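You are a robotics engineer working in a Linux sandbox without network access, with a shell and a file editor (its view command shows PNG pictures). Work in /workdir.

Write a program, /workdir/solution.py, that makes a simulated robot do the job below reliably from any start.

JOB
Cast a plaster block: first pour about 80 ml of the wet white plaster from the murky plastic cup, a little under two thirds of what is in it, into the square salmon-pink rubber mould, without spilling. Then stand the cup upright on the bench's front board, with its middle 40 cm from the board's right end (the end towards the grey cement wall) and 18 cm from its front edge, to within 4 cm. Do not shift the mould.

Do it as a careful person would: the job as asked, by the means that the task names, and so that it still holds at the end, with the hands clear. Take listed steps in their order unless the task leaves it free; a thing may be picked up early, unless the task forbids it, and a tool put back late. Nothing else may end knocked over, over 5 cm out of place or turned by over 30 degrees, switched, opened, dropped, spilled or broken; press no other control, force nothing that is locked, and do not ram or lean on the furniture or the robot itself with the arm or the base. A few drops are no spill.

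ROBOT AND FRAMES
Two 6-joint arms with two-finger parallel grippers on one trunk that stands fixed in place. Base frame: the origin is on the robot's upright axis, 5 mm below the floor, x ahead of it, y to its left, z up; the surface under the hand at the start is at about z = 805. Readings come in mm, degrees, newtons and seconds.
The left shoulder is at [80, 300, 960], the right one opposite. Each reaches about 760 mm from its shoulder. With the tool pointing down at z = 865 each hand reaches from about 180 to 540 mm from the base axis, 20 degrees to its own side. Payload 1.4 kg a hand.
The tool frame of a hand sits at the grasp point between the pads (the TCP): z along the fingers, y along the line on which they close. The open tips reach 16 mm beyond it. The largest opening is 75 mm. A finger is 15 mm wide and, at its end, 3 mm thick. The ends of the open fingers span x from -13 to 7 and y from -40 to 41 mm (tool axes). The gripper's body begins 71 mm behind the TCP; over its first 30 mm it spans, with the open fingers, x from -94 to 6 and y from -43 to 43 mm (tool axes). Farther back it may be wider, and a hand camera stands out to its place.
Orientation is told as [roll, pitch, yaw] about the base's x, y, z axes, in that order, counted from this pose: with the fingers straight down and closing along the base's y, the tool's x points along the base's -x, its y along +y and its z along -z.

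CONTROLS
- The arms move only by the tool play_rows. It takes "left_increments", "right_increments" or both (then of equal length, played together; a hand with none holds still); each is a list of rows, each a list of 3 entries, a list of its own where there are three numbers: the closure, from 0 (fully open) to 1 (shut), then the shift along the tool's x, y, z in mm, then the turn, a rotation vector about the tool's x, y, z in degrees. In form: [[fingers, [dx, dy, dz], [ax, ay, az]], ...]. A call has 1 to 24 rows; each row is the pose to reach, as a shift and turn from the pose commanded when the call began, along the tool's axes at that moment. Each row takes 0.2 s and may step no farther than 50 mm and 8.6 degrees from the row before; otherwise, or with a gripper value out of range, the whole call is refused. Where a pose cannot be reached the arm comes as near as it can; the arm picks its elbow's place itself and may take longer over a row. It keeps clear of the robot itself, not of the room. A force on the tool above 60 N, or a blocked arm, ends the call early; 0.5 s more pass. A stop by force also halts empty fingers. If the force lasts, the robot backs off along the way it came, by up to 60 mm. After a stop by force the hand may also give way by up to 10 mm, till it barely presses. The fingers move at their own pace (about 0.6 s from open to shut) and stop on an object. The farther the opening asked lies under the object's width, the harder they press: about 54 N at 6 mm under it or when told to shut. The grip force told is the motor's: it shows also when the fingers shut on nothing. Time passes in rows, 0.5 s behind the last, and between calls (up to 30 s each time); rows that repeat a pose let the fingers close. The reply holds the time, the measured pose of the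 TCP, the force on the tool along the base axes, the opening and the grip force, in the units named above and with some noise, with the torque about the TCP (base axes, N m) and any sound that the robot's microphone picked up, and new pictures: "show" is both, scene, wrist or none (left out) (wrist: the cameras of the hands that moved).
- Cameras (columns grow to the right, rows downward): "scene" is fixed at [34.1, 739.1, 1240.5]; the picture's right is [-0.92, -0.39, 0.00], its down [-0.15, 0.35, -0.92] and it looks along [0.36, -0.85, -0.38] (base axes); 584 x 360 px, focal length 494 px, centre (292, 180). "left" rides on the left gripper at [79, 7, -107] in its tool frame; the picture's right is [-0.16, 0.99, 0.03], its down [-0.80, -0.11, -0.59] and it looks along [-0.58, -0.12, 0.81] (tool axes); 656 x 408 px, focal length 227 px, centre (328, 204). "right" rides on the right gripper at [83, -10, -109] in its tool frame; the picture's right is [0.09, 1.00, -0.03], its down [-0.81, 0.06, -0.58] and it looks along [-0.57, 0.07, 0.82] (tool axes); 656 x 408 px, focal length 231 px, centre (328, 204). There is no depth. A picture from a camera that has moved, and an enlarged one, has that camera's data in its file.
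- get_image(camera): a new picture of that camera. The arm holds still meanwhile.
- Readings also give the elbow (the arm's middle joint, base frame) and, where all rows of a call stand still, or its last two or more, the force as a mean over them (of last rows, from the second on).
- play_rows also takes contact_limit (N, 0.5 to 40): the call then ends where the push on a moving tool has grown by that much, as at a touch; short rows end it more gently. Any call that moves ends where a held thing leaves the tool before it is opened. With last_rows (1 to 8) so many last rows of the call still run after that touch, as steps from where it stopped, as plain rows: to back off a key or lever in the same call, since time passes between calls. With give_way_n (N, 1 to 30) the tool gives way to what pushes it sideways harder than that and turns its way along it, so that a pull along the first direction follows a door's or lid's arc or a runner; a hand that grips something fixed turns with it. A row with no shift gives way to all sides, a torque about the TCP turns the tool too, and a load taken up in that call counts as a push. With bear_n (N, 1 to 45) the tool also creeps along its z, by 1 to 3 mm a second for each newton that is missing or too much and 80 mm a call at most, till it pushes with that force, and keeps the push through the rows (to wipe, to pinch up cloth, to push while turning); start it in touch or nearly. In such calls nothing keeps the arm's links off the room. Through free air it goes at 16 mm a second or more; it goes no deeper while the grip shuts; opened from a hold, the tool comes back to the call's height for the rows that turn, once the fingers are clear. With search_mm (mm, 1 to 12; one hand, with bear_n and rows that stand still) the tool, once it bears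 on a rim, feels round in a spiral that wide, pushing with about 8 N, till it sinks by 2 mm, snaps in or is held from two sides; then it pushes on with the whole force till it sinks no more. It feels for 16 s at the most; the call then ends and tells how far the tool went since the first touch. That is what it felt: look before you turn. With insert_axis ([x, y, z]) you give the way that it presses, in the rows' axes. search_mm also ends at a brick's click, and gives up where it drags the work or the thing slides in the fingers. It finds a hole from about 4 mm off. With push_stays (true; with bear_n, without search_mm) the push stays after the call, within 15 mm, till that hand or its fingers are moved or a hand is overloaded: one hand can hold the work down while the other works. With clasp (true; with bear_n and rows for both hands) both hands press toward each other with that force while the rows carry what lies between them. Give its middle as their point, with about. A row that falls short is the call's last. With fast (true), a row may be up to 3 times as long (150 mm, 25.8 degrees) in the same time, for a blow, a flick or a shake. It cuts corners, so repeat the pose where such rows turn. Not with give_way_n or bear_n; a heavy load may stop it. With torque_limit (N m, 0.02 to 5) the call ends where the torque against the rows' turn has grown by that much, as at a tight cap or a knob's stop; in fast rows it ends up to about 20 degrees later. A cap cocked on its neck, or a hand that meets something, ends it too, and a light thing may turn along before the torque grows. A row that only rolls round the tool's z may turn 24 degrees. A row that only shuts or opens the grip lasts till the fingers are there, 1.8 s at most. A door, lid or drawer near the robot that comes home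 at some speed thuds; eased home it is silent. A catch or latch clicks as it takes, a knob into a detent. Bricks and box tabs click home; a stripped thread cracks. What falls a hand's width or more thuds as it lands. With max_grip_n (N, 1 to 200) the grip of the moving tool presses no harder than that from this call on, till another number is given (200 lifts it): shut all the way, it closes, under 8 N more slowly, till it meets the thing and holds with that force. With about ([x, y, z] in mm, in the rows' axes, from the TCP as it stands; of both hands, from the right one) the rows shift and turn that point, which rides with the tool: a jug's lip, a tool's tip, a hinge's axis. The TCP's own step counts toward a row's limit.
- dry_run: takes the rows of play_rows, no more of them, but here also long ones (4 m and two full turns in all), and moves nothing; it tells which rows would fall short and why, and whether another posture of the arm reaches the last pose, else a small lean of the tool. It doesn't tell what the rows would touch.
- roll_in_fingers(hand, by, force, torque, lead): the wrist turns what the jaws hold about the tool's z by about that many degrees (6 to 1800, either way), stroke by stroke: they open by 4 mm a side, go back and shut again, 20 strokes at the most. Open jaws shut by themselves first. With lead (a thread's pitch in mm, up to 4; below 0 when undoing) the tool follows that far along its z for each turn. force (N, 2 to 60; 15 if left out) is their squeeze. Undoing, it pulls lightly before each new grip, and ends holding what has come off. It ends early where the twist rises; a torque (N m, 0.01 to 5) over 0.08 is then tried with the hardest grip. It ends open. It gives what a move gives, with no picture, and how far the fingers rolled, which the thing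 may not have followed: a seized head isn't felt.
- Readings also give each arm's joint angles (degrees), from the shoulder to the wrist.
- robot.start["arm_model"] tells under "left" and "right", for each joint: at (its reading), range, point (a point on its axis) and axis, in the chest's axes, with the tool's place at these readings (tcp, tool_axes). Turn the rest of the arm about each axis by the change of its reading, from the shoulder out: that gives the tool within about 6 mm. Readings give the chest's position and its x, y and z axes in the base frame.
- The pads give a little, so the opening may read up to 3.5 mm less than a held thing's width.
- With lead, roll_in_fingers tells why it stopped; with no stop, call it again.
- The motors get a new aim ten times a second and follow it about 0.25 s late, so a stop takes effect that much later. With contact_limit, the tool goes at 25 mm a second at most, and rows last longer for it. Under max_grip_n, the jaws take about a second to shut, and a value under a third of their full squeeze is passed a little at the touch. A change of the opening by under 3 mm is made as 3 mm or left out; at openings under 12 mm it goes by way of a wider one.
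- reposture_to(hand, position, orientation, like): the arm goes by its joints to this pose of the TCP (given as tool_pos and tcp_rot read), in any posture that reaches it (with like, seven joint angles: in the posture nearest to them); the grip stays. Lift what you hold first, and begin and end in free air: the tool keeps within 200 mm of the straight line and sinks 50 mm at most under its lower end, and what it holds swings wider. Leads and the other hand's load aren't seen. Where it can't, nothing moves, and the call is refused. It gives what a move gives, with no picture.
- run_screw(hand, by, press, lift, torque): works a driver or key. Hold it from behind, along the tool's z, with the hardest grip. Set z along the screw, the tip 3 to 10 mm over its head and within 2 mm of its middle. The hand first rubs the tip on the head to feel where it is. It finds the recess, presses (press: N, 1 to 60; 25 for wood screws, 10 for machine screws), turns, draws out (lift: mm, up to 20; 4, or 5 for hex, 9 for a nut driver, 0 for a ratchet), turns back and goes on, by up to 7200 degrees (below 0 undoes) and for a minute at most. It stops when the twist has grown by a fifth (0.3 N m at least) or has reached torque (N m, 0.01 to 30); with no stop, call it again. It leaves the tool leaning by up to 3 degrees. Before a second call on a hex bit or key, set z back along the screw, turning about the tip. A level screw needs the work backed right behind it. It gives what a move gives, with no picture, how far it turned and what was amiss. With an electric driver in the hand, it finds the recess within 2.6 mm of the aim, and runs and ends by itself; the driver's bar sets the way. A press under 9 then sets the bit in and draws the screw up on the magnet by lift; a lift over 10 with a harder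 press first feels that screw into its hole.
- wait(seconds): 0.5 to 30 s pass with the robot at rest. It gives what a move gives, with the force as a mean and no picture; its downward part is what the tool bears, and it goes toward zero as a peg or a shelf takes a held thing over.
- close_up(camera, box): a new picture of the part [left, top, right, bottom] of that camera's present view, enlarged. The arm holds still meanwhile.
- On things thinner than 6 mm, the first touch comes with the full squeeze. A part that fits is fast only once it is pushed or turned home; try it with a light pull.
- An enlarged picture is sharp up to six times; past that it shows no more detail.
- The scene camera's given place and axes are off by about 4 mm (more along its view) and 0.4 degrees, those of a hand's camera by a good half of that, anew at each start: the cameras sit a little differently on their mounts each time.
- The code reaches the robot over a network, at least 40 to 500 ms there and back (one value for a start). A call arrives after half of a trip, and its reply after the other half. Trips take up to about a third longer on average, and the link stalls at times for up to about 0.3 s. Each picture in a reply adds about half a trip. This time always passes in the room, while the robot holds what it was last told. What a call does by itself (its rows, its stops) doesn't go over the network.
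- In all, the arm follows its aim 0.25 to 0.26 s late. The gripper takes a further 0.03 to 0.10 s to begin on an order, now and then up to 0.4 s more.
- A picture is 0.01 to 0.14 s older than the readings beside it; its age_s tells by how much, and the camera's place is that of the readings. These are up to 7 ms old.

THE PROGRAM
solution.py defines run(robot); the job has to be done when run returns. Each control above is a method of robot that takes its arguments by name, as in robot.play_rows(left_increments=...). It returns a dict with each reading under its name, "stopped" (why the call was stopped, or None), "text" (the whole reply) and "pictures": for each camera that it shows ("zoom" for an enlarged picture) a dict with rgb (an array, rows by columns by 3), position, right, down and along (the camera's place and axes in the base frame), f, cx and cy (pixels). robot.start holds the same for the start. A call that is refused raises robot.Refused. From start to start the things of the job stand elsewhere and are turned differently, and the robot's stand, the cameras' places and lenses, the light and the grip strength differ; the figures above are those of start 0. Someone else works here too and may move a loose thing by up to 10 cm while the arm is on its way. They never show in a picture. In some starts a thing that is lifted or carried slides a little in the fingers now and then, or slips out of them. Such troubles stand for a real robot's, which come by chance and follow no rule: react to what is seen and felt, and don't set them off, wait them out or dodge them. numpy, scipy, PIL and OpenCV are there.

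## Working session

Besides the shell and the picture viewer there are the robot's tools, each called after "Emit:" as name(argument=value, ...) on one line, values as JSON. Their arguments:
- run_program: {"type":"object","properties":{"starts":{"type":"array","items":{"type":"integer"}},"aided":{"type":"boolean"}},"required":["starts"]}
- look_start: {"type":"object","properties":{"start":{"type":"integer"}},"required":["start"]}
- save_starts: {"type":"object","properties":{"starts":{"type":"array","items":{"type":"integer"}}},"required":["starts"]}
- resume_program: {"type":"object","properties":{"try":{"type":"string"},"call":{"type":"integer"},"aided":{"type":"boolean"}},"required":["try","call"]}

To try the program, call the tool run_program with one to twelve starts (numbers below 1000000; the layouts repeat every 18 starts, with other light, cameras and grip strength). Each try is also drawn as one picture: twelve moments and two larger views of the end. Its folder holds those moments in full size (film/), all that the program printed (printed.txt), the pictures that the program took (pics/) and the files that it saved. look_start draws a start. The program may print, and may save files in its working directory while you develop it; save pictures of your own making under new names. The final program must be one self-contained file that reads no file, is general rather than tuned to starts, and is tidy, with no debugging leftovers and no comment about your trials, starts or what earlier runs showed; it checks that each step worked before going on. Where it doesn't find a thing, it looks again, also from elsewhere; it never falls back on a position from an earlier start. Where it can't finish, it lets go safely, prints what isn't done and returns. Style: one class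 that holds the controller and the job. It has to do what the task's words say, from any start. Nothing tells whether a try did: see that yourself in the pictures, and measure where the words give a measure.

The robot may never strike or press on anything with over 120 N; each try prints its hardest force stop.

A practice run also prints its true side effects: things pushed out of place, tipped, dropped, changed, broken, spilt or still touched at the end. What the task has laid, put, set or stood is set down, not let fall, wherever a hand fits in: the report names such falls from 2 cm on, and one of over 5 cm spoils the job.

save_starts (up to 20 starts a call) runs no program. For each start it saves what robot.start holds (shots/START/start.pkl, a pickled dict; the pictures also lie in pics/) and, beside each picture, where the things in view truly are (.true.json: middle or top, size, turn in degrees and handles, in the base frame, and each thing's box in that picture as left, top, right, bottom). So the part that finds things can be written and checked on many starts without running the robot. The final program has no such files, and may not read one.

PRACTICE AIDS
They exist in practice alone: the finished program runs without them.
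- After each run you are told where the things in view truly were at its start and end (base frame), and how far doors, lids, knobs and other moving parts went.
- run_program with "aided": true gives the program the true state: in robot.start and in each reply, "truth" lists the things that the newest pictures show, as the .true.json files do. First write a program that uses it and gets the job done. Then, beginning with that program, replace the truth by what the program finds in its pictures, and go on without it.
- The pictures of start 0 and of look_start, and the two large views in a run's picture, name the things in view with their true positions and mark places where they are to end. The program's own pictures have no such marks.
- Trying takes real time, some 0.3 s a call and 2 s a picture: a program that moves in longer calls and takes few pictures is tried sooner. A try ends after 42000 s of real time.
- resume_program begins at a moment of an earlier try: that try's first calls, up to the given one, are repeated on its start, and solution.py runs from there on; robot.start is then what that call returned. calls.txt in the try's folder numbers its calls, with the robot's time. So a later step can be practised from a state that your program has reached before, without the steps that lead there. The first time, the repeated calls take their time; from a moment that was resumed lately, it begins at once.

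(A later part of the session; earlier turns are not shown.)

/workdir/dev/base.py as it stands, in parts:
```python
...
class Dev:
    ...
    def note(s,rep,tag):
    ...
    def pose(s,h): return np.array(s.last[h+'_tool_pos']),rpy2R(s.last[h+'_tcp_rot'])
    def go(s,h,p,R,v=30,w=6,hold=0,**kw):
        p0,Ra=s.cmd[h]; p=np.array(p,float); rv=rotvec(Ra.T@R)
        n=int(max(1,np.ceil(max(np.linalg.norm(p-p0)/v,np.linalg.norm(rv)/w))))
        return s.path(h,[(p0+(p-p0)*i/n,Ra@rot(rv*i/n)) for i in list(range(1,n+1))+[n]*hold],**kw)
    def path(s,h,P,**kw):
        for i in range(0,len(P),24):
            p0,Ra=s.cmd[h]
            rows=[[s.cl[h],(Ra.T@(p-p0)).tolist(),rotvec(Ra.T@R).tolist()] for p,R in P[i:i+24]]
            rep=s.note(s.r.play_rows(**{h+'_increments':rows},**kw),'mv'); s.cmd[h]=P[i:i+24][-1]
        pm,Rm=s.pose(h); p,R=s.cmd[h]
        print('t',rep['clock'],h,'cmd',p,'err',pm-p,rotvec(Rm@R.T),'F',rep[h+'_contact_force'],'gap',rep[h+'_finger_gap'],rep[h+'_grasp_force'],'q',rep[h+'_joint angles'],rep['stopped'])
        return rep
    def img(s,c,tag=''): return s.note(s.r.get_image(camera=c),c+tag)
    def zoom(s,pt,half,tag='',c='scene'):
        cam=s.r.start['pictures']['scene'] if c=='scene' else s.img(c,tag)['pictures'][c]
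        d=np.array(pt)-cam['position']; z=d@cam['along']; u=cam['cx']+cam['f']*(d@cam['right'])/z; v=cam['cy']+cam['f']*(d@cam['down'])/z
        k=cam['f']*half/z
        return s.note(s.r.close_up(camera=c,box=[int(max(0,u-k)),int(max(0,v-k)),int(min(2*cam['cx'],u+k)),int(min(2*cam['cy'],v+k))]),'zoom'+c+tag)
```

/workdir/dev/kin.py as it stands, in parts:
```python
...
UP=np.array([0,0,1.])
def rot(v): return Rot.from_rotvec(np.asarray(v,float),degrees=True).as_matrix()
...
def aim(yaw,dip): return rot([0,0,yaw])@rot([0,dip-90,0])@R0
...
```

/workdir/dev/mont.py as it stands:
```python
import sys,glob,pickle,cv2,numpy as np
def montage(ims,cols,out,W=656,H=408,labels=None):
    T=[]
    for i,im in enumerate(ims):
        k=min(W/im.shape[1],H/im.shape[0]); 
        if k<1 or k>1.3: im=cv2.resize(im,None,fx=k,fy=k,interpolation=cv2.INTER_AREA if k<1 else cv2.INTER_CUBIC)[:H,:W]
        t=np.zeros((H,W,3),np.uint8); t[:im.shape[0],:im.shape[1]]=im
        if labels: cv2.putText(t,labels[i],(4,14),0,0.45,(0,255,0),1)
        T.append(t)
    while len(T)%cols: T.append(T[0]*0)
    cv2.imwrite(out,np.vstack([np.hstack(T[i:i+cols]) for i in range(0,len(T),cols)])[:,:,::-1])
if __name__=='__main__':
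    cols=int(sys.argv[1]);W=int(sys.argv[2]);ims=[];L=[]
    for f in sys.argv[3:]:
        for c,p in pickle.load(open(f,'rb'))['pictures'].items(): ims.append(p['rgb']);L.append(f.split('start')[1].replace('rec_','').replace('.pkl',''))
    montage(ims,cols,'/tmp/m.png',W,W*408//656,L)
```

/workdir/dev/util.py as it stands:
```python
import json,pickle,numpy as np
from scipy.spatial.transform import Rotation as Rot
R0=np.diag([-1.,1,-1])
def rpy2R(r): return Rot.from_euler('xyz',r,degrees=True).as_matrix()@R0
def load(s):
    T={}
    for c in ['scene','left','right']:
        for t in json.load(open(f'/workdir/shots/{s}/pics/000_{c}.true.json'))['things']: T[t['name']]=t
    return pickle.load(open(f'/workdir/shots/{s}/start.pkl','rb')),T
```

View /tmp/m.png

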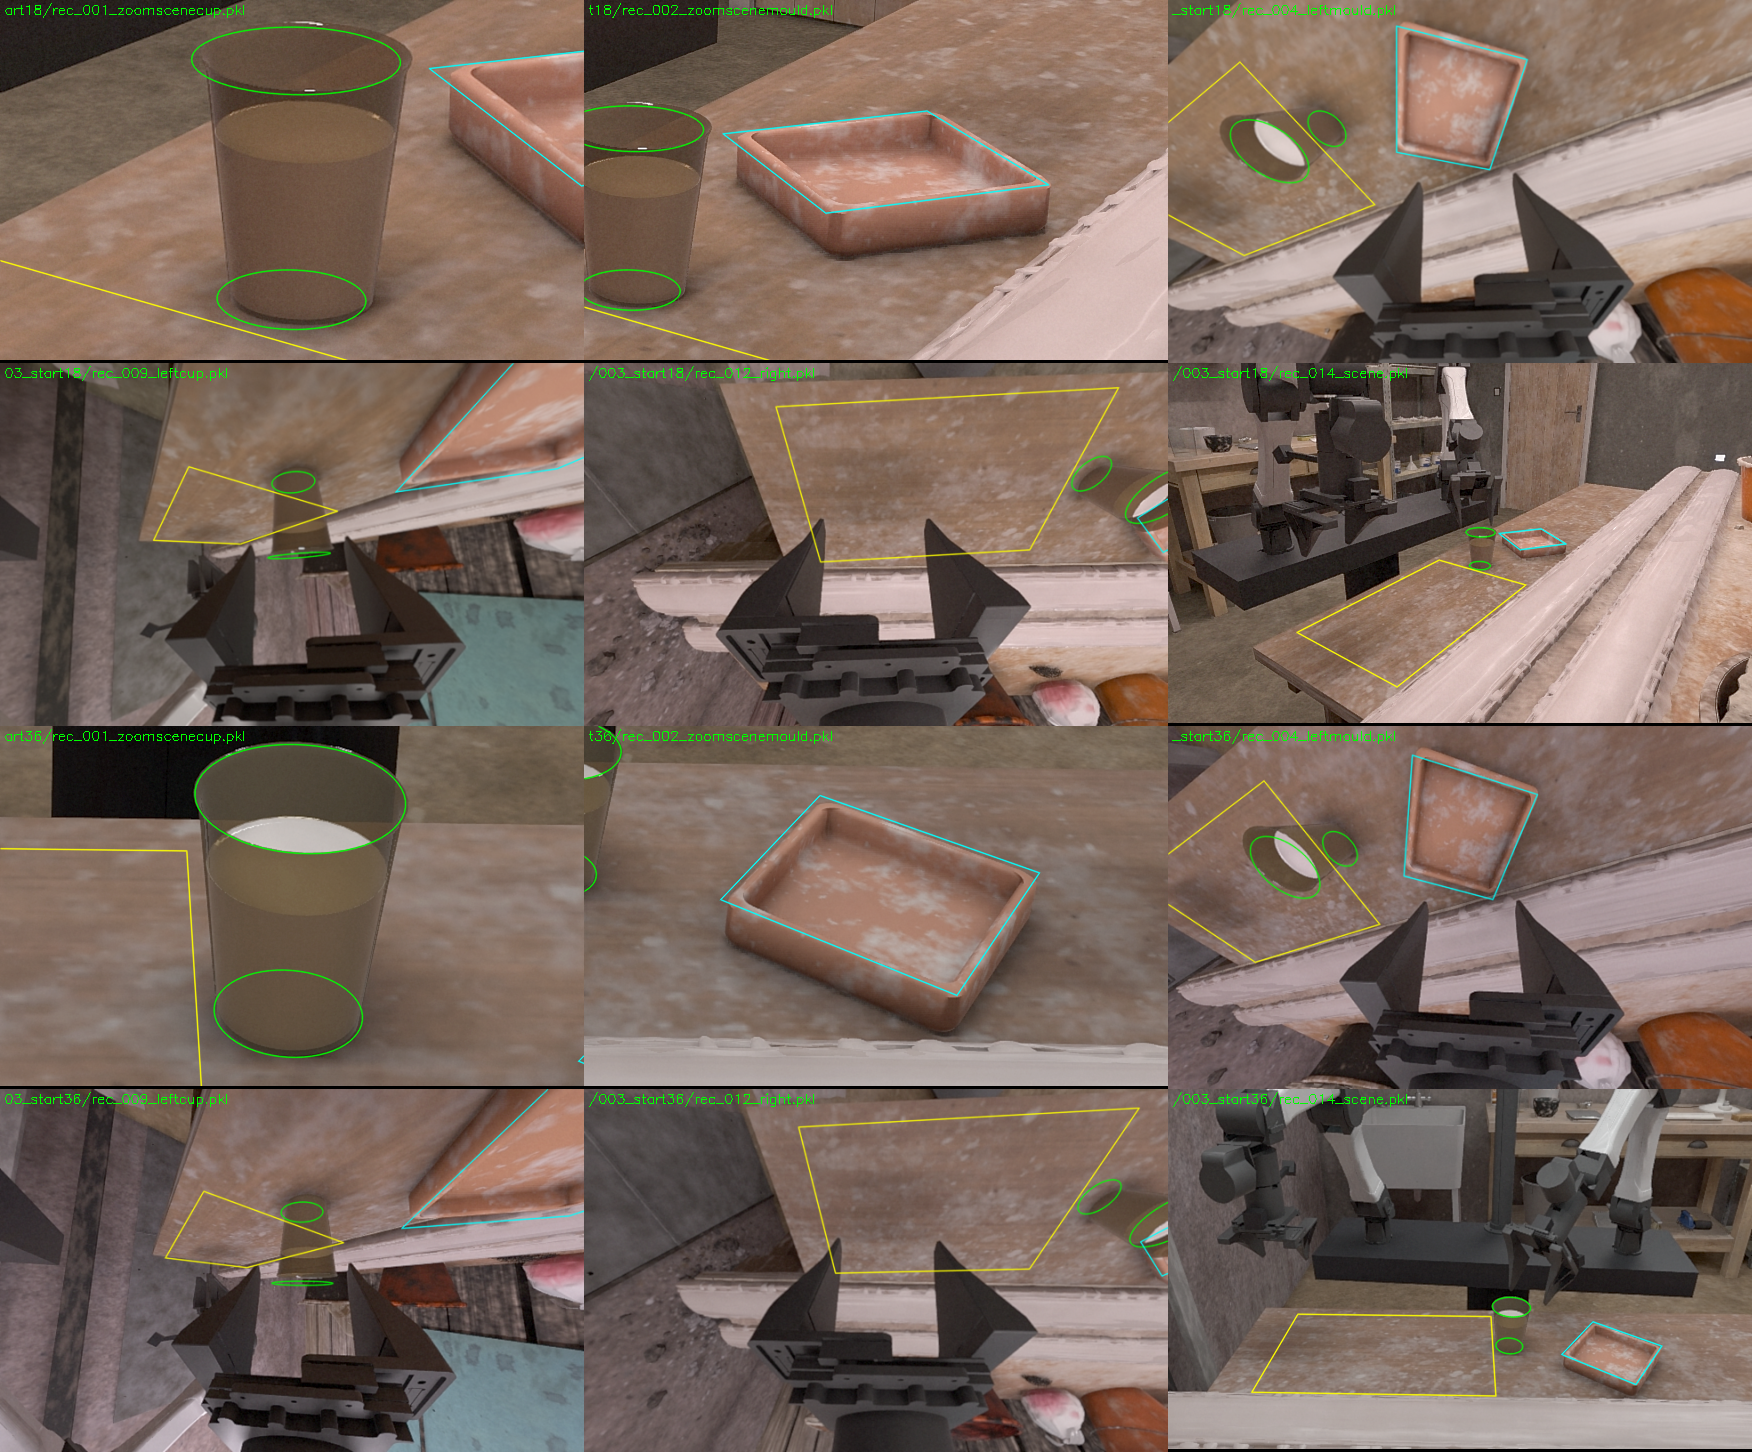

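```bash
cd /workdir/dev; cat > e2.py <<'EOF'
def run(robot):
    d=Dev(robot); CUP='murky plastic cup'
    c=np.array(d.T[CUP]['centre']); m=np.array(d.T['square block mould']['centre'])
    z0=m[2]-14
    p,R=d.pose('left')
    d.go('left',[p[0],p[1],990],R)
    yaw=np.degrees(np.arctan2(c[1]-300,c[0]-60)); f=rot([0,0,yaw])@[1,0,0]
    dip=40;R=aim(yaw,dip); g=np.r_[c[:2],z0+46]
    d.go('left',g-70*f+[0,0,70],R); d.img('left')
    c=np.array(d.T[CUP]['centre']); g=np.r_[c[:2],z0+46]
    d.go('left',g-60*f+[0,0,5],R,v=15); d.img('left')
    d.go('left',g+2*f,R,v=8); d.img('left'); d.zoom(c,120)
    d.cl['left']=1
    d.go('left',g+2*f,R,hold=6,max_grip_n=15); d.img('left'); d.zoom(c,120); print(d.T[CUP])
    d.go('left',g+[0,0,45],R,v=8); d.zoom(g+[0,0,45],70,'','left'); print(d.T[CUP])
    m=np.array(d.T['square block mould']['centre'])
    ym=np.degrees(np.arctan2(m[1]-300,m[0]-60)); dy=-25; phi=-55
    Rg=aim(ym+dy,dip); u=rot([0,0,ym+dy+phi])@[1,0,0]; ax=np.cross(UP,u)
    def P(t):
        Q=rot(ax*t); lip=m+[0,0,14+14+85*np.cos(np.radians(t))]-15*u
        return lip-Q@(34*u+39*UP),Q@Rg
    d.go('left',*P(0),v=15); d.img('left')
    yr=np.degrees(np.arctan2(m[1]+300,m[0]-60)); fr=rot([0,0,yr])@[1,0,0]
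    d.go('right',m-110*fr+[0,0,170],aim(yr,45)); d.img('right')
    t0=0
    for t in [30,40,45,50,55,60,65,70]:
        d.path('left',[P(x) for x in np.linspace(t0,t,int((t-t0)/2.5)+1)[1:]]); t0=t
        d.zoom(m+[0,0,50],130,f'{t}')
        d.img('left',f'{t}'); d.img('right',f'{t}'); print(d.T[CUP],d.T['square block mould'])
        rep=d.note(robot.wait(seconds=2),''); print(rep['text'] if t==60 else '')
        d.zoom(m+[0,0,50],130,f'{t}b')
    d.path('left',[P(x) for x in np.linspace(t0,0,15)[1:]])
    d.img('left'); d.img('right'); d.zoom(m+[0,0,50],130)
    d.go('right',[400,-300,980],aim(0,90))
    b=d.T['right of the front board']; goal=np.array(b['top'])+rot([0,0,b['yaw']])@[-130.5,40,0]; print(goal)
    yaw=np.degrees(np.arctan2(goal[1]-300,goal[0]-60)); f=rot([0,0,yaw])@[1,0,0];R=aim(yaw,dip)
    d.go('left',goal+[0,0,90],R,v=20)
    for h in (60,54,50,47,44,41): d.go('left',goal+[0,0,h],R,v=8,hold=2); d.img('left'); print(d.T[CUP])
    d.cl['left']=0
    d.go('left',*d.cmd['left'],hold=4)
    d.go('left',goal+[0,0,50]-70*f,R,v=10); d.img('left')
    d.go('left',goal+[0,0,150]-90*f,R); d.img('scene')
EOF
cat kin.py base.py e2.py > ../solution.py
```

```text
(no output)
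```

Emit:
run_program(starts=[36], aided=true)

```text
start 36: the program ran to its end; ended at 91 s after 89 calls; force stops 0; side effects: tile mould was pushed out of place; cup was dropped, not set down; picture: runs/004_start36/film.png
truly, at the start (base frame, mm): murky plastic cup middle [398.0, 25.0, 847.0], turned 69.0 degrees; square block mould middle [434.0, 204.0, 819.0], turned 58.0 degrees; right of the front board top [433.0, -204.0, 805.0], turned -86.0 degrees; front cornice mould middle [587.0, 463.0, 821.0], turned -86.0 degrees; back cornice mould middle [746.0, 474.0, 821.0], turned -86.0 degrees
truly, at the end (base frame, mm): murky plastic cup middle [454.0, -101.0, 847.0], turned 62.0 degrees; square block mould middle [448.0, 364.0, 819.0], turned 69.0 degrees; right of the front board top [433.0, -204.0, 805.0], turned -86.0 degrees
.0 left cmd [463.8 -71.  895. ] err [ -5.   31.6 111.2] [-18.9   3.9   0.4] F [-6.7, 4.6, -4.6] gap 63.7 10.7 q [34.6, 16.5, 0.0, 99.6, 3.6, 73.9, 9.8] None
t 76.9 left cmd [463.8 -71.  865. ] err [ -5.2  21.4 117.6] [-18.7   4.    0.4] F [1.1, 0.5, -0.6] gap 63.7 11.0 q [35.8, 19.1, 0.0, 101.7, -0.9, 75.0, 10.4] None
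{'name': 'murky plastic cup', 'centre': [451.0, -61.0, 962.0], 'size': [69.0, 67.0, 85.0], 'yaw': 61.0, 'tilt': 31, 'foot_top_z': [901.0, 1023.0]}
t 78.4 left cmd [463.8 -71.  859. ] err [ -5.4  19.  118.4] [-18.7   3.9   0.3] F [0.1, 1.2, 0.0] gap 63.7 10.6 q [36.1, 19.6, 0.0, 102.2, -2.1, 75.3, 10.5] None
{'name': 'murky plastic cup', 'centre': [451.0, -64.0, 957.0], 'size': [69.0, 67.0, 85.0], 'yaw': 61.0, 'tilt': 31, 'foot_top_z': [896.0, 1018.0]}
t 79.9 left cmd [463.8 -71.  855. ] err [ -5.1  18.3 118.7] [-18.7   4.    0.3] F [-0.4, 0.6, 0.9] gap 63.7 10.5 q [36.1, 20.1, 0.0, 102.4, -2.7, 75.3, 10.5] None
{'name': 'murky plastic cup', 'centre': [452.0, -64.0, 953.0], 'size': [69.0, 67.0, 85.0], 'yaw': 61.0, 'tilt': 31, 'foot_top_z': [892.0, 1014.0]}
t 81.4 left cmd [463.8 -71.  852. ] err [ -5.7  17.5 119.2] [-18.7   3.9   0.3] F [-0.1, 0.6, -0.2] gap 63.7 10.6 q [36.2, 20.2, 0.0, 102.9, -3.4, 75.4, 10.5] None
{'name': 'murky plastic cup', 'centre': [451.0, -65.0, 950.0], 'size': [69.0, 67.0, 85.0], 'yaw': 61.0, 'tilt': 31, 'foot_top_z': [890.0, 1011.0]}
t 82.9 left cmd [463.8 -71.  849. ] err [ -5.6  16.1 118.8] [-18.7   3.9   0.3] F [-0.3, 0.6, 0.2] gap 63.7 11.1 q [36.4, 20.7, 0.0, 103.0, -4.0, 75.6, 10.6] None
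{'name': 'murky plastic cup', 'centre': [451.0, -67.0, 947.0], 'size': [69.0, 67.0, 85.0], 'yaw': 61.0, 'tilt': 31, 'foot_top_z': [886.0, 1008.0]}
t 84.4 left cmd [463.8 -71.  846. ] err [ -5.   15.1 119.2] [-18.7   3.9   0.4] F [0.2, 0.5, 0.7] gap 63.7 10.8 q [36.5, 21.0, 0.0, 103.2, -4.6, 75.6, 10.7] None
{'name': 'murky plastic cup', 'centre': [452.0, -67.0, 944.0], 'size': [69.0, 67.0, 85.0], 'yaw': 61.0, 'tilt': 31, 'foot_top_z': [884.0, 1005.0]}
t 86.5 left cmd [463.8 -71.  846. ] err [ -0.3  11.4 126.8] [-20.2   2.1   0. ] F [0.6, 0.1, -0.3] gap 74.5 0.0 q [36.5, 21.0, 0.0, 103.2, -7.0, 75.6, 10.8] None
t 88.8 left cmd [412.3 -23.7 855. ] err [  0.4   7.7 110.9] [-20.5   2.1   0.1] F [4.3, -3.6, -2.0] gap 74.5 0.0 q [35.6, 8.1, 0.0, 121.7, -12.5, 74.8, 10.7] None
t 90.5 left cmd [397.5 -10.1 955. ] err [ 2.9 43.4 97.8] [-20.8   2.2   0.3] F [-0.1, -1.1, -2.3] gap 74.5 0.0 q [29.5, -5.2, 0.0, 114.7, 8.4, 69.4, 8.1] None
```

```bash
cd /workdir; sed -e "s/'name': //g; s/'size': \[[^]]*\], //g" runs/004_start36/printed.txt | cut -c1-260 | head -70
```

```text
t 1.4 left cmd [396.5 299.5 990. ] err [-1.4 -0.1 -5.1] [ 0.   0.8 -0. ] F [-4.1, 0.0, -2.7] gap 75.0 0.1 q [0.3, 25.2, 0.0, 72.8, 83.0, 90.4, -0.3] None
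t 4.3 left cmd [343.7  69.2 921. ] err [-0.3 -0.6  2.5] [-0.1  0.2 -0.1] F [-0.5, 1.9, 1.3] gap 75.0 0.0 q [39.1, -8.0, 0.0, 137.6, 0.5, 89.8, 0.1] None
t 6.2 left cmd [351.5  62.9 856. ] err [ 0.1 -0.3  4. ] [-0.3 -0.1  0. ] F [-0.2, 0.0, 3.6] gap 75.0 0.0 q [39.0, 4.0, 0.0, 143.9, -18.2, 89.8, 0.1] None
t 8.7 left cmd [399.6  23.7 851. ] err [-1.4 -0.   2.8] [-0.5 -0.3  0. ] F [-2.7, 1.6, 1.0] gap 75.0 0.1 q [39.2, 16.5, 0.0, 130.4, -17.6, 90.0, 0.2] None
t 12.1 left cmd [399.6  23.7 851. ] err [ 0.1 -1.   3. ] [-0.4 -0.5  0.1] F [-1.3, 0.8, 0.4] gap 63.5 10.1 q [39.3, 16.8, 0.0, 130.0, -17.5, 90.2, 0.2] None
{'murky plastic cup', 'centre': [395.0, 22.0, 847.0], 'yaw': 68.0, 'tilt': 0, 'foot_top_z': [805.0, 890.0]}
t 14.4 left cmd [398.  25. 896.] err [-10.4   7.5 -18.3] [2.3 2.8 0. ] F [0.3, 0.8, -4.6] gap 63.5 9.8 q [39.3, 11.3, 0.0, 127.1, -4.9, 90.1, 0.1] None
{'murky plastic cup', 'centre': [383.0, 32.0, 870.0], 'yaw': 68.0, 'tilt': 4, 'foot_top_z': [824.0, 916.0]}
t 18.8 left cmd [437.8 252.9 893. ] err [-14.3  -3.1 -10.5] [-0.7  3.1  0.2] F [-4.1, -2.2, -2.2] gap 63.7 12.4 q [-2.8, 4.0, 0.0, 133.3, 4.1, 58.7, -29.6] None
t 22.7 right cmd [368.4 115.7 989. ] err [-1.8 -2.3  2.4] [-0.   0.5 -0.2] F [-5.1, -8.3, -2.8] gap 75.0 0.2 q [53.3, 23.4, 0.0, 82.4, 29.5, 89.8, 0.3] None
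t 26.0 left cmd [438.9 267.8 903.8] err [-12.2   1.2 -13.9] [-0.5  3.1  0.4] F [-1.6, 0.5, -3.6] gap 63.7 12.3 q [8.8, 2.2, 0.0, 129.9, 11.9, 88.9, -40.4] None
{'murky plastic cup', 'centre': [422.0, 278.0, 872.0], 'yaw': 65.0, 'tilt': 22, 'foot_top_z': [816.0, 928.0]} {'square block mould', 'centre': [448.0, 364.0, 819.0], 'yaw': 69.0, 'tilt': 0, 'foot_top_z': [805.0, 833.0]}

t 31.4 left cmd [439.1 269.9 904.1] err [-10.2   0.3  -8.6] [-0.8  2.3 -0. ] F [0.9, 1.5, -0.4] gap 63.7 12.1 q [13.2, 2.8, 0.0, 129.4, 12.0, 98.8, -43.2] None
{'murky plastic cup', 'centre': [425.0, 282.0, 880.0], 'yaw': 63.0, 'tilt': 31, 'foot_top_z': [821.0, 938.0]} {'square block mould', 'centre': [448.0, 364.0, 819.0], 'yaw': 69.0, 'tilt': 0, 'foot_top_z': [805.0, 833.0]}

t 36.1 left cmd [439.1 270.4 903.6] err [-10.4   0.5  -9.3] [-0.7  2.5  0.2] F [-1.3, 0.4, 0.8] gap 63.9 12.0 q [15.6, 4.1, 0.0, 129.3, 11.5, 104.3, -44.2] None
{'murky plastic cup', 'centre': [426.0, 284.0, 879.0], 'yaw': 62.0, 'tilt': 35, 'foot_top_z': [820.0, 937.0]} {'square block mould', 'centre': [448.0, 364.0, 819.0], 'yaw': 69.0, 'tilt': 0, 'foot_top_z': [805.0, 833.0]}

t 40.8 left cmd [439.1 270.5 902.6] err [-10.    0.3  -9.4] [-1.8  2.7  0. ] F [-4.0, 1.6, -0.6] gap 63.7 12.2 q [17.2, 5.2, 0.0, 129.3, 11.0, 108.1, -45.4] None
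{'murky plastic cup', 'centre': [427.0, 285.0, 878.0], 'yaw': 60.0, 'tilt': 39, 'foot_top_z': [819.0, 938.0]} {'square block mould', 'centre': [448.0, 364.0, 819.0], 'yaw': 69.0, 'tilt': 0, 'foot_top_z': [805.0, 833.0]}

t 45.5 left cmd [439.1 270.3 901.2] err [-10.    0.5  -7.9] [-6.8  3.1  0.1] F [-2.7, 1.4, -1.2] gap 63.7 12.2 q [17.2, 5.2, 0.0, 129.3, 11.0, 108.1, -45.4] None
{'murky plastic cup', 'centre': [427.0, 285.0, 878.0], 'yaw': 60.0, 'tilt': 39, 'foot_top_z': [819.0, 938.0]} {'square block mould', 'centre': [448.0, 364.0, 819.0], 'yaw': 69.0, 'tilt': 0, 'foot_top_z': [805.0, 833.0]}

t 50.2 left cmd [439.  269.6 899.4] err [-9.9  1.2 -6.1] [-11.8   3.5   0.2] F [-3.6, 1.7, -1.4] gap 63.7 12.2 q [17.2, 5.2, 0.0, 129.3, 11.0, 108.1, -45.4] None
{'murky plastic cup', 'centre': [427.0, 285.0, 878.0], 'yaw': 60.0, 'tilt': 39, 'foot_top_z': [819.0, 938.0]} {'square block mould', 'centre': [448.0, 364.0, 819.0], 'yaw': 69.0, 'tilt': 0, 'foot_top_z': [805.0, 833.0]}
clock: 53.6
left_tool_pos: [429.1, 270.8, 893.3]
left_tcp_rot: [36.6, -12.4, -61.1]
left_contact_force: [-3.0, 1.7, -1.0]
left_mean force: [-2.64, 1.35, -1.4]
left_torque: [-0.07, 0.08, -0.02]
left_finger_gap: 63.7
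left_grasp_force: 12.2
left_joint angles: [17.2, 5.2, 0.0, 129.3, 11.0, 108.1, -45.4]
left_elbow: [102.0, 287.1, 1222.8]
right_tool_pos: [366.5, 113.5, 991.6]
right_tcp_rot: [0.5, -44.7, 52.9]
right_contact_force: [-3.8, -4.7, -0.9]
right_mean force: [-3.09, -4.59, -1.62]
right_torque: [0.0, 0.01, 0.0]
right_finger_gap: 75.0
right_grasp_force: 0.1
right_joint angles: [53.4, 23.4, 0.0, 82.4, 29.5, 89.8, 0.3]
right_elbow: [134.9, -199.9, 1202.0]
chest position: [0.0, 0.1, 960.1]
chest axes: [[1.0, 0.0, 0.0], [0.0, 1.0, 0.0], [0.0, 0.0, 1.0]]
t 54.9 left cmd [439.  268.5 897.3] err [-9.9  2.3 -4. ] [-16.8   3.9   0.3] F [-2.9, 2.3, -1.8] gap 63.7 11.9 q [17.2, 5.2, 0.0, 129.3, 11.0, 108.1, -45.4] None
{'murky plastic cup', 'centre': [427.0, 285.0, 878.0], 'yaw': 60.0, 'tilt': 39, 'foot_top_z': [819.0, 938.0]} {'square block mould', 'centre': [448.0, 364.0, 819.0], 'yaw': 69.0, 'tilt': 0, 'foot_top_z': [805.0, 833.0]}

t 59.6 left cmd [438.9 267.1 894.7] err [-9.8  3.7 -1.4] [-21.7   4.2   0.5] F [-3.4, 2.5, -0.5] gap 63.7 12.2 q [17.2, 5.2, 0.0, 129.3, 11.0, 108.1, -45.4] None
{'murky plastic cup', 'centre': [427.0, 285.0, 878.0], 'yaw': 60.0, 'tilt': 39, 'foot_top_z': [819.0, 938.0]} {'square block mould', 'centre': [448.0, 364.0, 819.0], 'yaw': 69.0, 'tilt': 0, 'foot_top_z': [805.0, 833.0]}

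t 66.7 left cmd [437.8 252.9 893. ] err [-4.2  5.2  7.8] [-19.8   2.9   0.8] F [0.3, 0.5, 0.2] gap 63.7 11.4 q [-12.1, 8.2, 0.0, 132.2, -2.1, 39.1, -21.6] None
t 71.0 right cmd [ 400. -300.  980.] err [-0.7  2.6  2.1] [ 0.3 -0.4  0.2] F [1.5, 0.5, 0.8] gap 75.0 0.1 q [0.3, 24.7, 0.0, 73.8, 81.1, 89.7, 0.1] None
[463.8 -71.  805. ]
t 75.0 left cmd [463.8 -71.  895. ] err [ -5.   31.6 111.2] [-18.9   3.9   0.4] F [-6.7, 4.6, -4.6] gap 63.7 10.7 q [34.6, 16.5, 0.0, 99.6, 3.6, 73.9, 9.8] None
t 76.9 left cmd [463.8 -71.  865. ] err [ -5.2  21.4 117.6] [-18.7   4.    0.4] F [1.1, 0.5, -0.6] gap 63.7 11.0 q [35.8, 19.1, 0.0, 101.7, -0.9, 75.0, 10.4] None
{'murky plastic cup', 'centre': [451.0, -61.0, 962.0], 'yaw': 61.0, 'tilt': 31, 'foot_top_z': [901.0, 1023.0]}
t 78.4 left cmd [463.8 -71.  859. ] err [ -5.4  19.  118.4] [-18.7   3.9   0.3] F [0.1, 1.2, 0.0] gap 63.7 10.6 q [36.1, 19.6, 0.0, 102.2, -2.1, 75.3, 10.5] None
{'murky plastic cup', 'centre': [451.0, -64.0, 957.0], 'yaw': 61.0, 'tilt': 31, 'foot_top_z': [896.0, 1018.0]}
t 79.9 left cmd [463.8 -71.  855. ] err [ -5.1  18.3 118.7] [-18.7   4.    0.3] F [-0.4, 0.6, 0.9] gap 63.7 10.5 q [36.1, 20.1, 0.0, 102.4, -2.7, 75.3, 10.5] None
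{'murky plastic cup', 'centre': [452.0, -64.0, 953.0], 'yaw': 61.0, 'tilt': 31, 'foot_top_z': [892.0, 1014.0]}
t 81.4 left cmd [463.8 -71.  852. ] err [ -5.7  17.5 119.2] [-18.7   3.9   0.3] F [-0.1, 0.6, -0.2] gap 63.7 10.6 q [36.2, 20.2, 0.0, 102.9, -3.4, 75.4, 10.5] None
{'murky plastic cup', 'centre': [451.0, -65.0, 950.0], 'yaw': 61.0, 'tilt': 31, 'foot_top_z': [890.0, 1011.0]}
t 82.9 left cmd [463.8 -71.  849. ] err [ -5.6  16.1 118.8] [-18.7   3.9   0.3] F [-0.3, 0.6, 0.2] gap 63.7 11.1 q [36.4, 20.7, 0.0, 103.0, -4.0, 75.6, 10.6] None
{'murky plastic cup', 'centre': [451.0, -67.0, 947.0], 'yaw': 61.0, 'tilt': 31, 'foot_top_z': [886.0, 1008.0]}
t 84.4 left cmd [463.8 -71.  846. ] err [ -5.   15.1 119.2] [-18.7   3.9   0.4] F [0.2, 0.5, 0.7] gap 63.7 10.8 q [36.5, 21.0, 0.0, 103.2, -4.6, 75.6, 10.7] None
{'murky plastic cup', 'centre': [452.0, -67.0, 944.0], 'yaw': 61.0, 'tilt': 31, 'foot_top_z': [884.0, 1005.0]}
```

View /workdir/runs/004_start36/film.png

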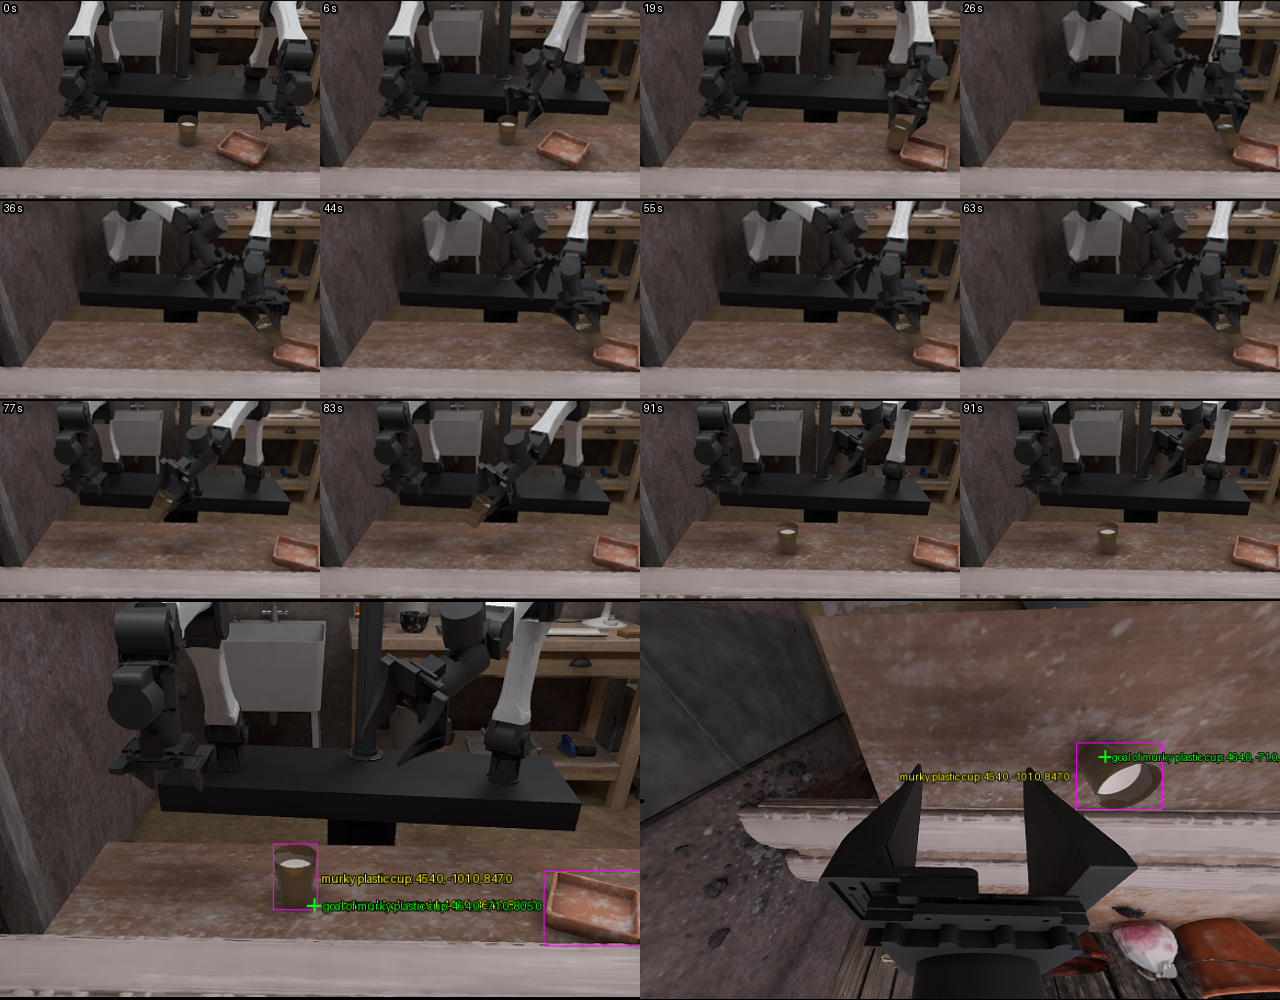

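```bash
cd /workdir; ls runs/004_start36 | head -30; python3 dev/mont.py 3 656 runs/004_start36/rec_0{02,03,04,05,06,07,08,09,13}*; cat runs/004_start36/calls.txt | head -20
```

```text
calls.txt
film
film.png
pics
printed.txt
rec_000_start.pkl
rec_001_left.pkl
rec_002_left.pkl
rec_003_left.pkl
rec_004_zoomscene.pkl
rec_005_left.pkl
rec_006_zoomscene.pkl
rec_007_left.pkl
rec_008_zoomleft.pkl
rec_009_left.pkl
rec_010_right.pkl
rec_011_zoomscene30.pkl
rec_012_left30.pkl
rec_013_right30.pkl
rec_014_zoomscene30b.pkl
rec_015_zoomscene40.pkl
rec_016_left40.pkl
rec_017_right40.pkl
rec_018_zoomscene40b.pkl
rec_019_zoomscene45.pkl
rec_020_left45.pkl
rec_021_right45.pkl
rec_022_zoomscene45b.pkl
rec_023_zoomscene50.pkl
rec_024_left50.pkl
1 1.4 s play_rows
2 4.3 s play_rows
3 4.4 s get_image
4 6.2 s play_rows
5 6.4 s get_image
6 8.7 s play_rows
7 8.9 s get_image
8 9.2 s close_up
9 12.1 s play_rows
10 12.3 s get_image
11 12.5 s close_up
12 14.4 s play_rows
13 14.6 s get_image
14 14.8 s close_up
15 18.8 s play_rows
16 19.0 s get_image
17 22.7 s play_rows
18 22.9 s get_image
19 26.0 s play_rows
20 26.2 s close_up
```

View /tmp/m.png

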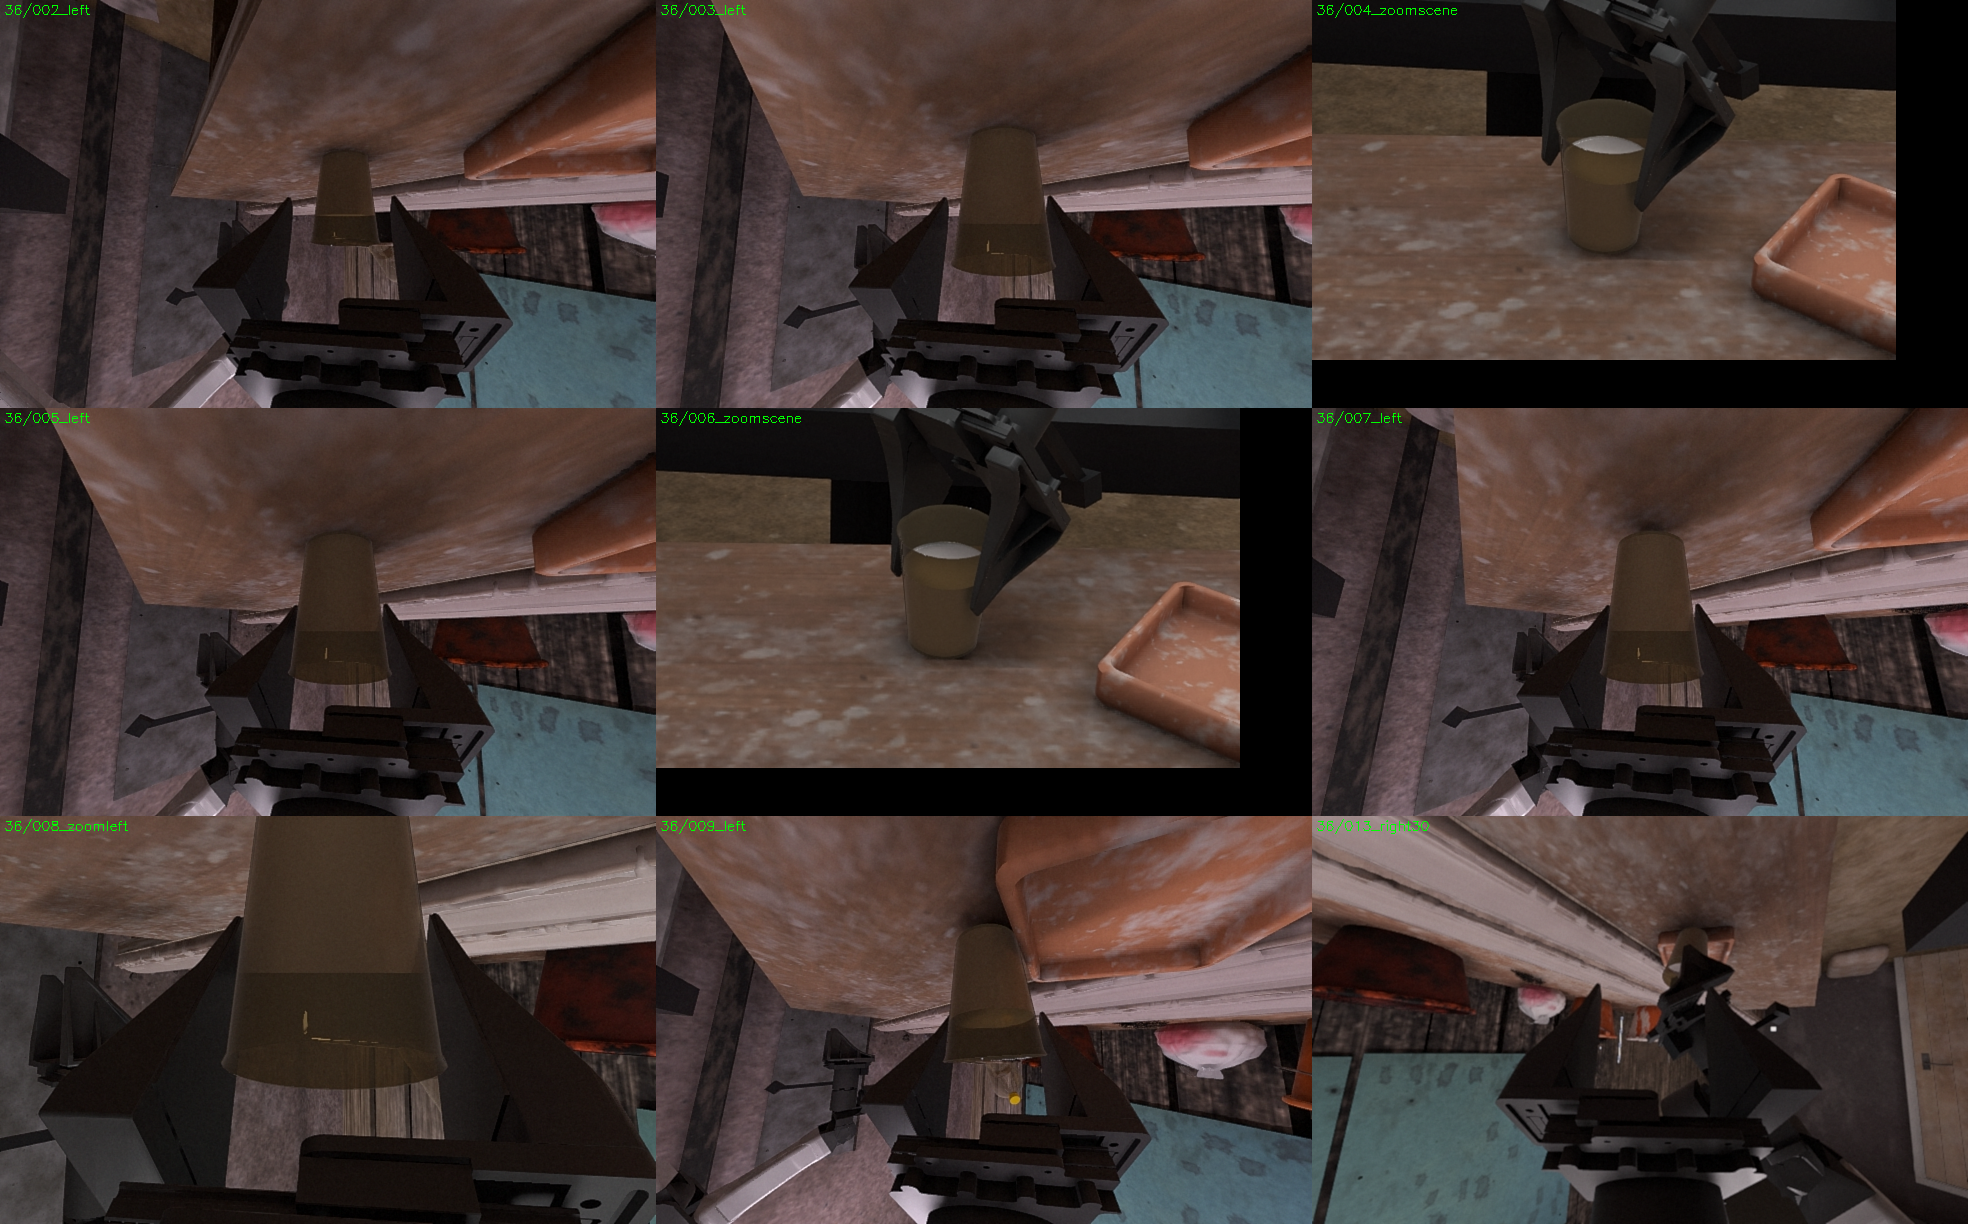

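```bash
cd /workdir/dev; cat > feat.py <<'EOF'
from util import *
import cv2
from mont import montage
def feats(rgb):
    L=np.log(cv2.GaussianBlur(rgb.astype(np.float32),(0,0),0.8)+6)
    ol=2*L[...,1]-L[...,0]-L[...,2]; red=L[...,0]-L[...,1]
    return ol-np.median(ol),red-np.median(red)
def g(x,k): return cv2.cvtColor(np.clip(100+x*k,0,255).astype(np.uint8),cv2.COLOR_GRAY2RGB)
src=[load(s)[0]['pictures'][c]['rgb'] for s,c in [(7,'scene'),(9,'scene'),(17,'scene'),(6,'left')]]+[pickle.load(open(f,'rb'))['pictures']['left']['rgb'] for f in ['../runs/004_start36/rec_007_left.pkl','../runs/003_start18/rec_009_leftcup.pkl']]
ims=[]
for r in src:
    a,b=feats(r); ims+=[r,g(a,400),g(b,400)]
montage(ims,3,'/tmp/m.png',520,322)
EOF
python3 feat.py; python3 -c "import torch" ; python3 -c "import matplotlib; print('mpl')"; python3 -c "import sklearn"; which gcc
```

```text
Traceback (most recent call last):
  File "<string>", line 1, in <module>
    import torch
ModuleNotFoundError: No module named 'torch'
Traceback (most recent call last):
  File "<string>", line 1, in <module>
    import matplotlib; print('mpl')
    ^^^^^^^^^^^^^^^^^
ModuleNotFoundError: No module named 'matplotlib'
Traceback (most recent call last):
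  File "<string>", line 1, in <module>
    import sklearn
ModuleNotFoundError: No module named 'sklearn'
which: no gcc in (/usr/local/sbin:/usr/local/bin:/usr/sbin:/usr/bin:/sbin:/bin)
```

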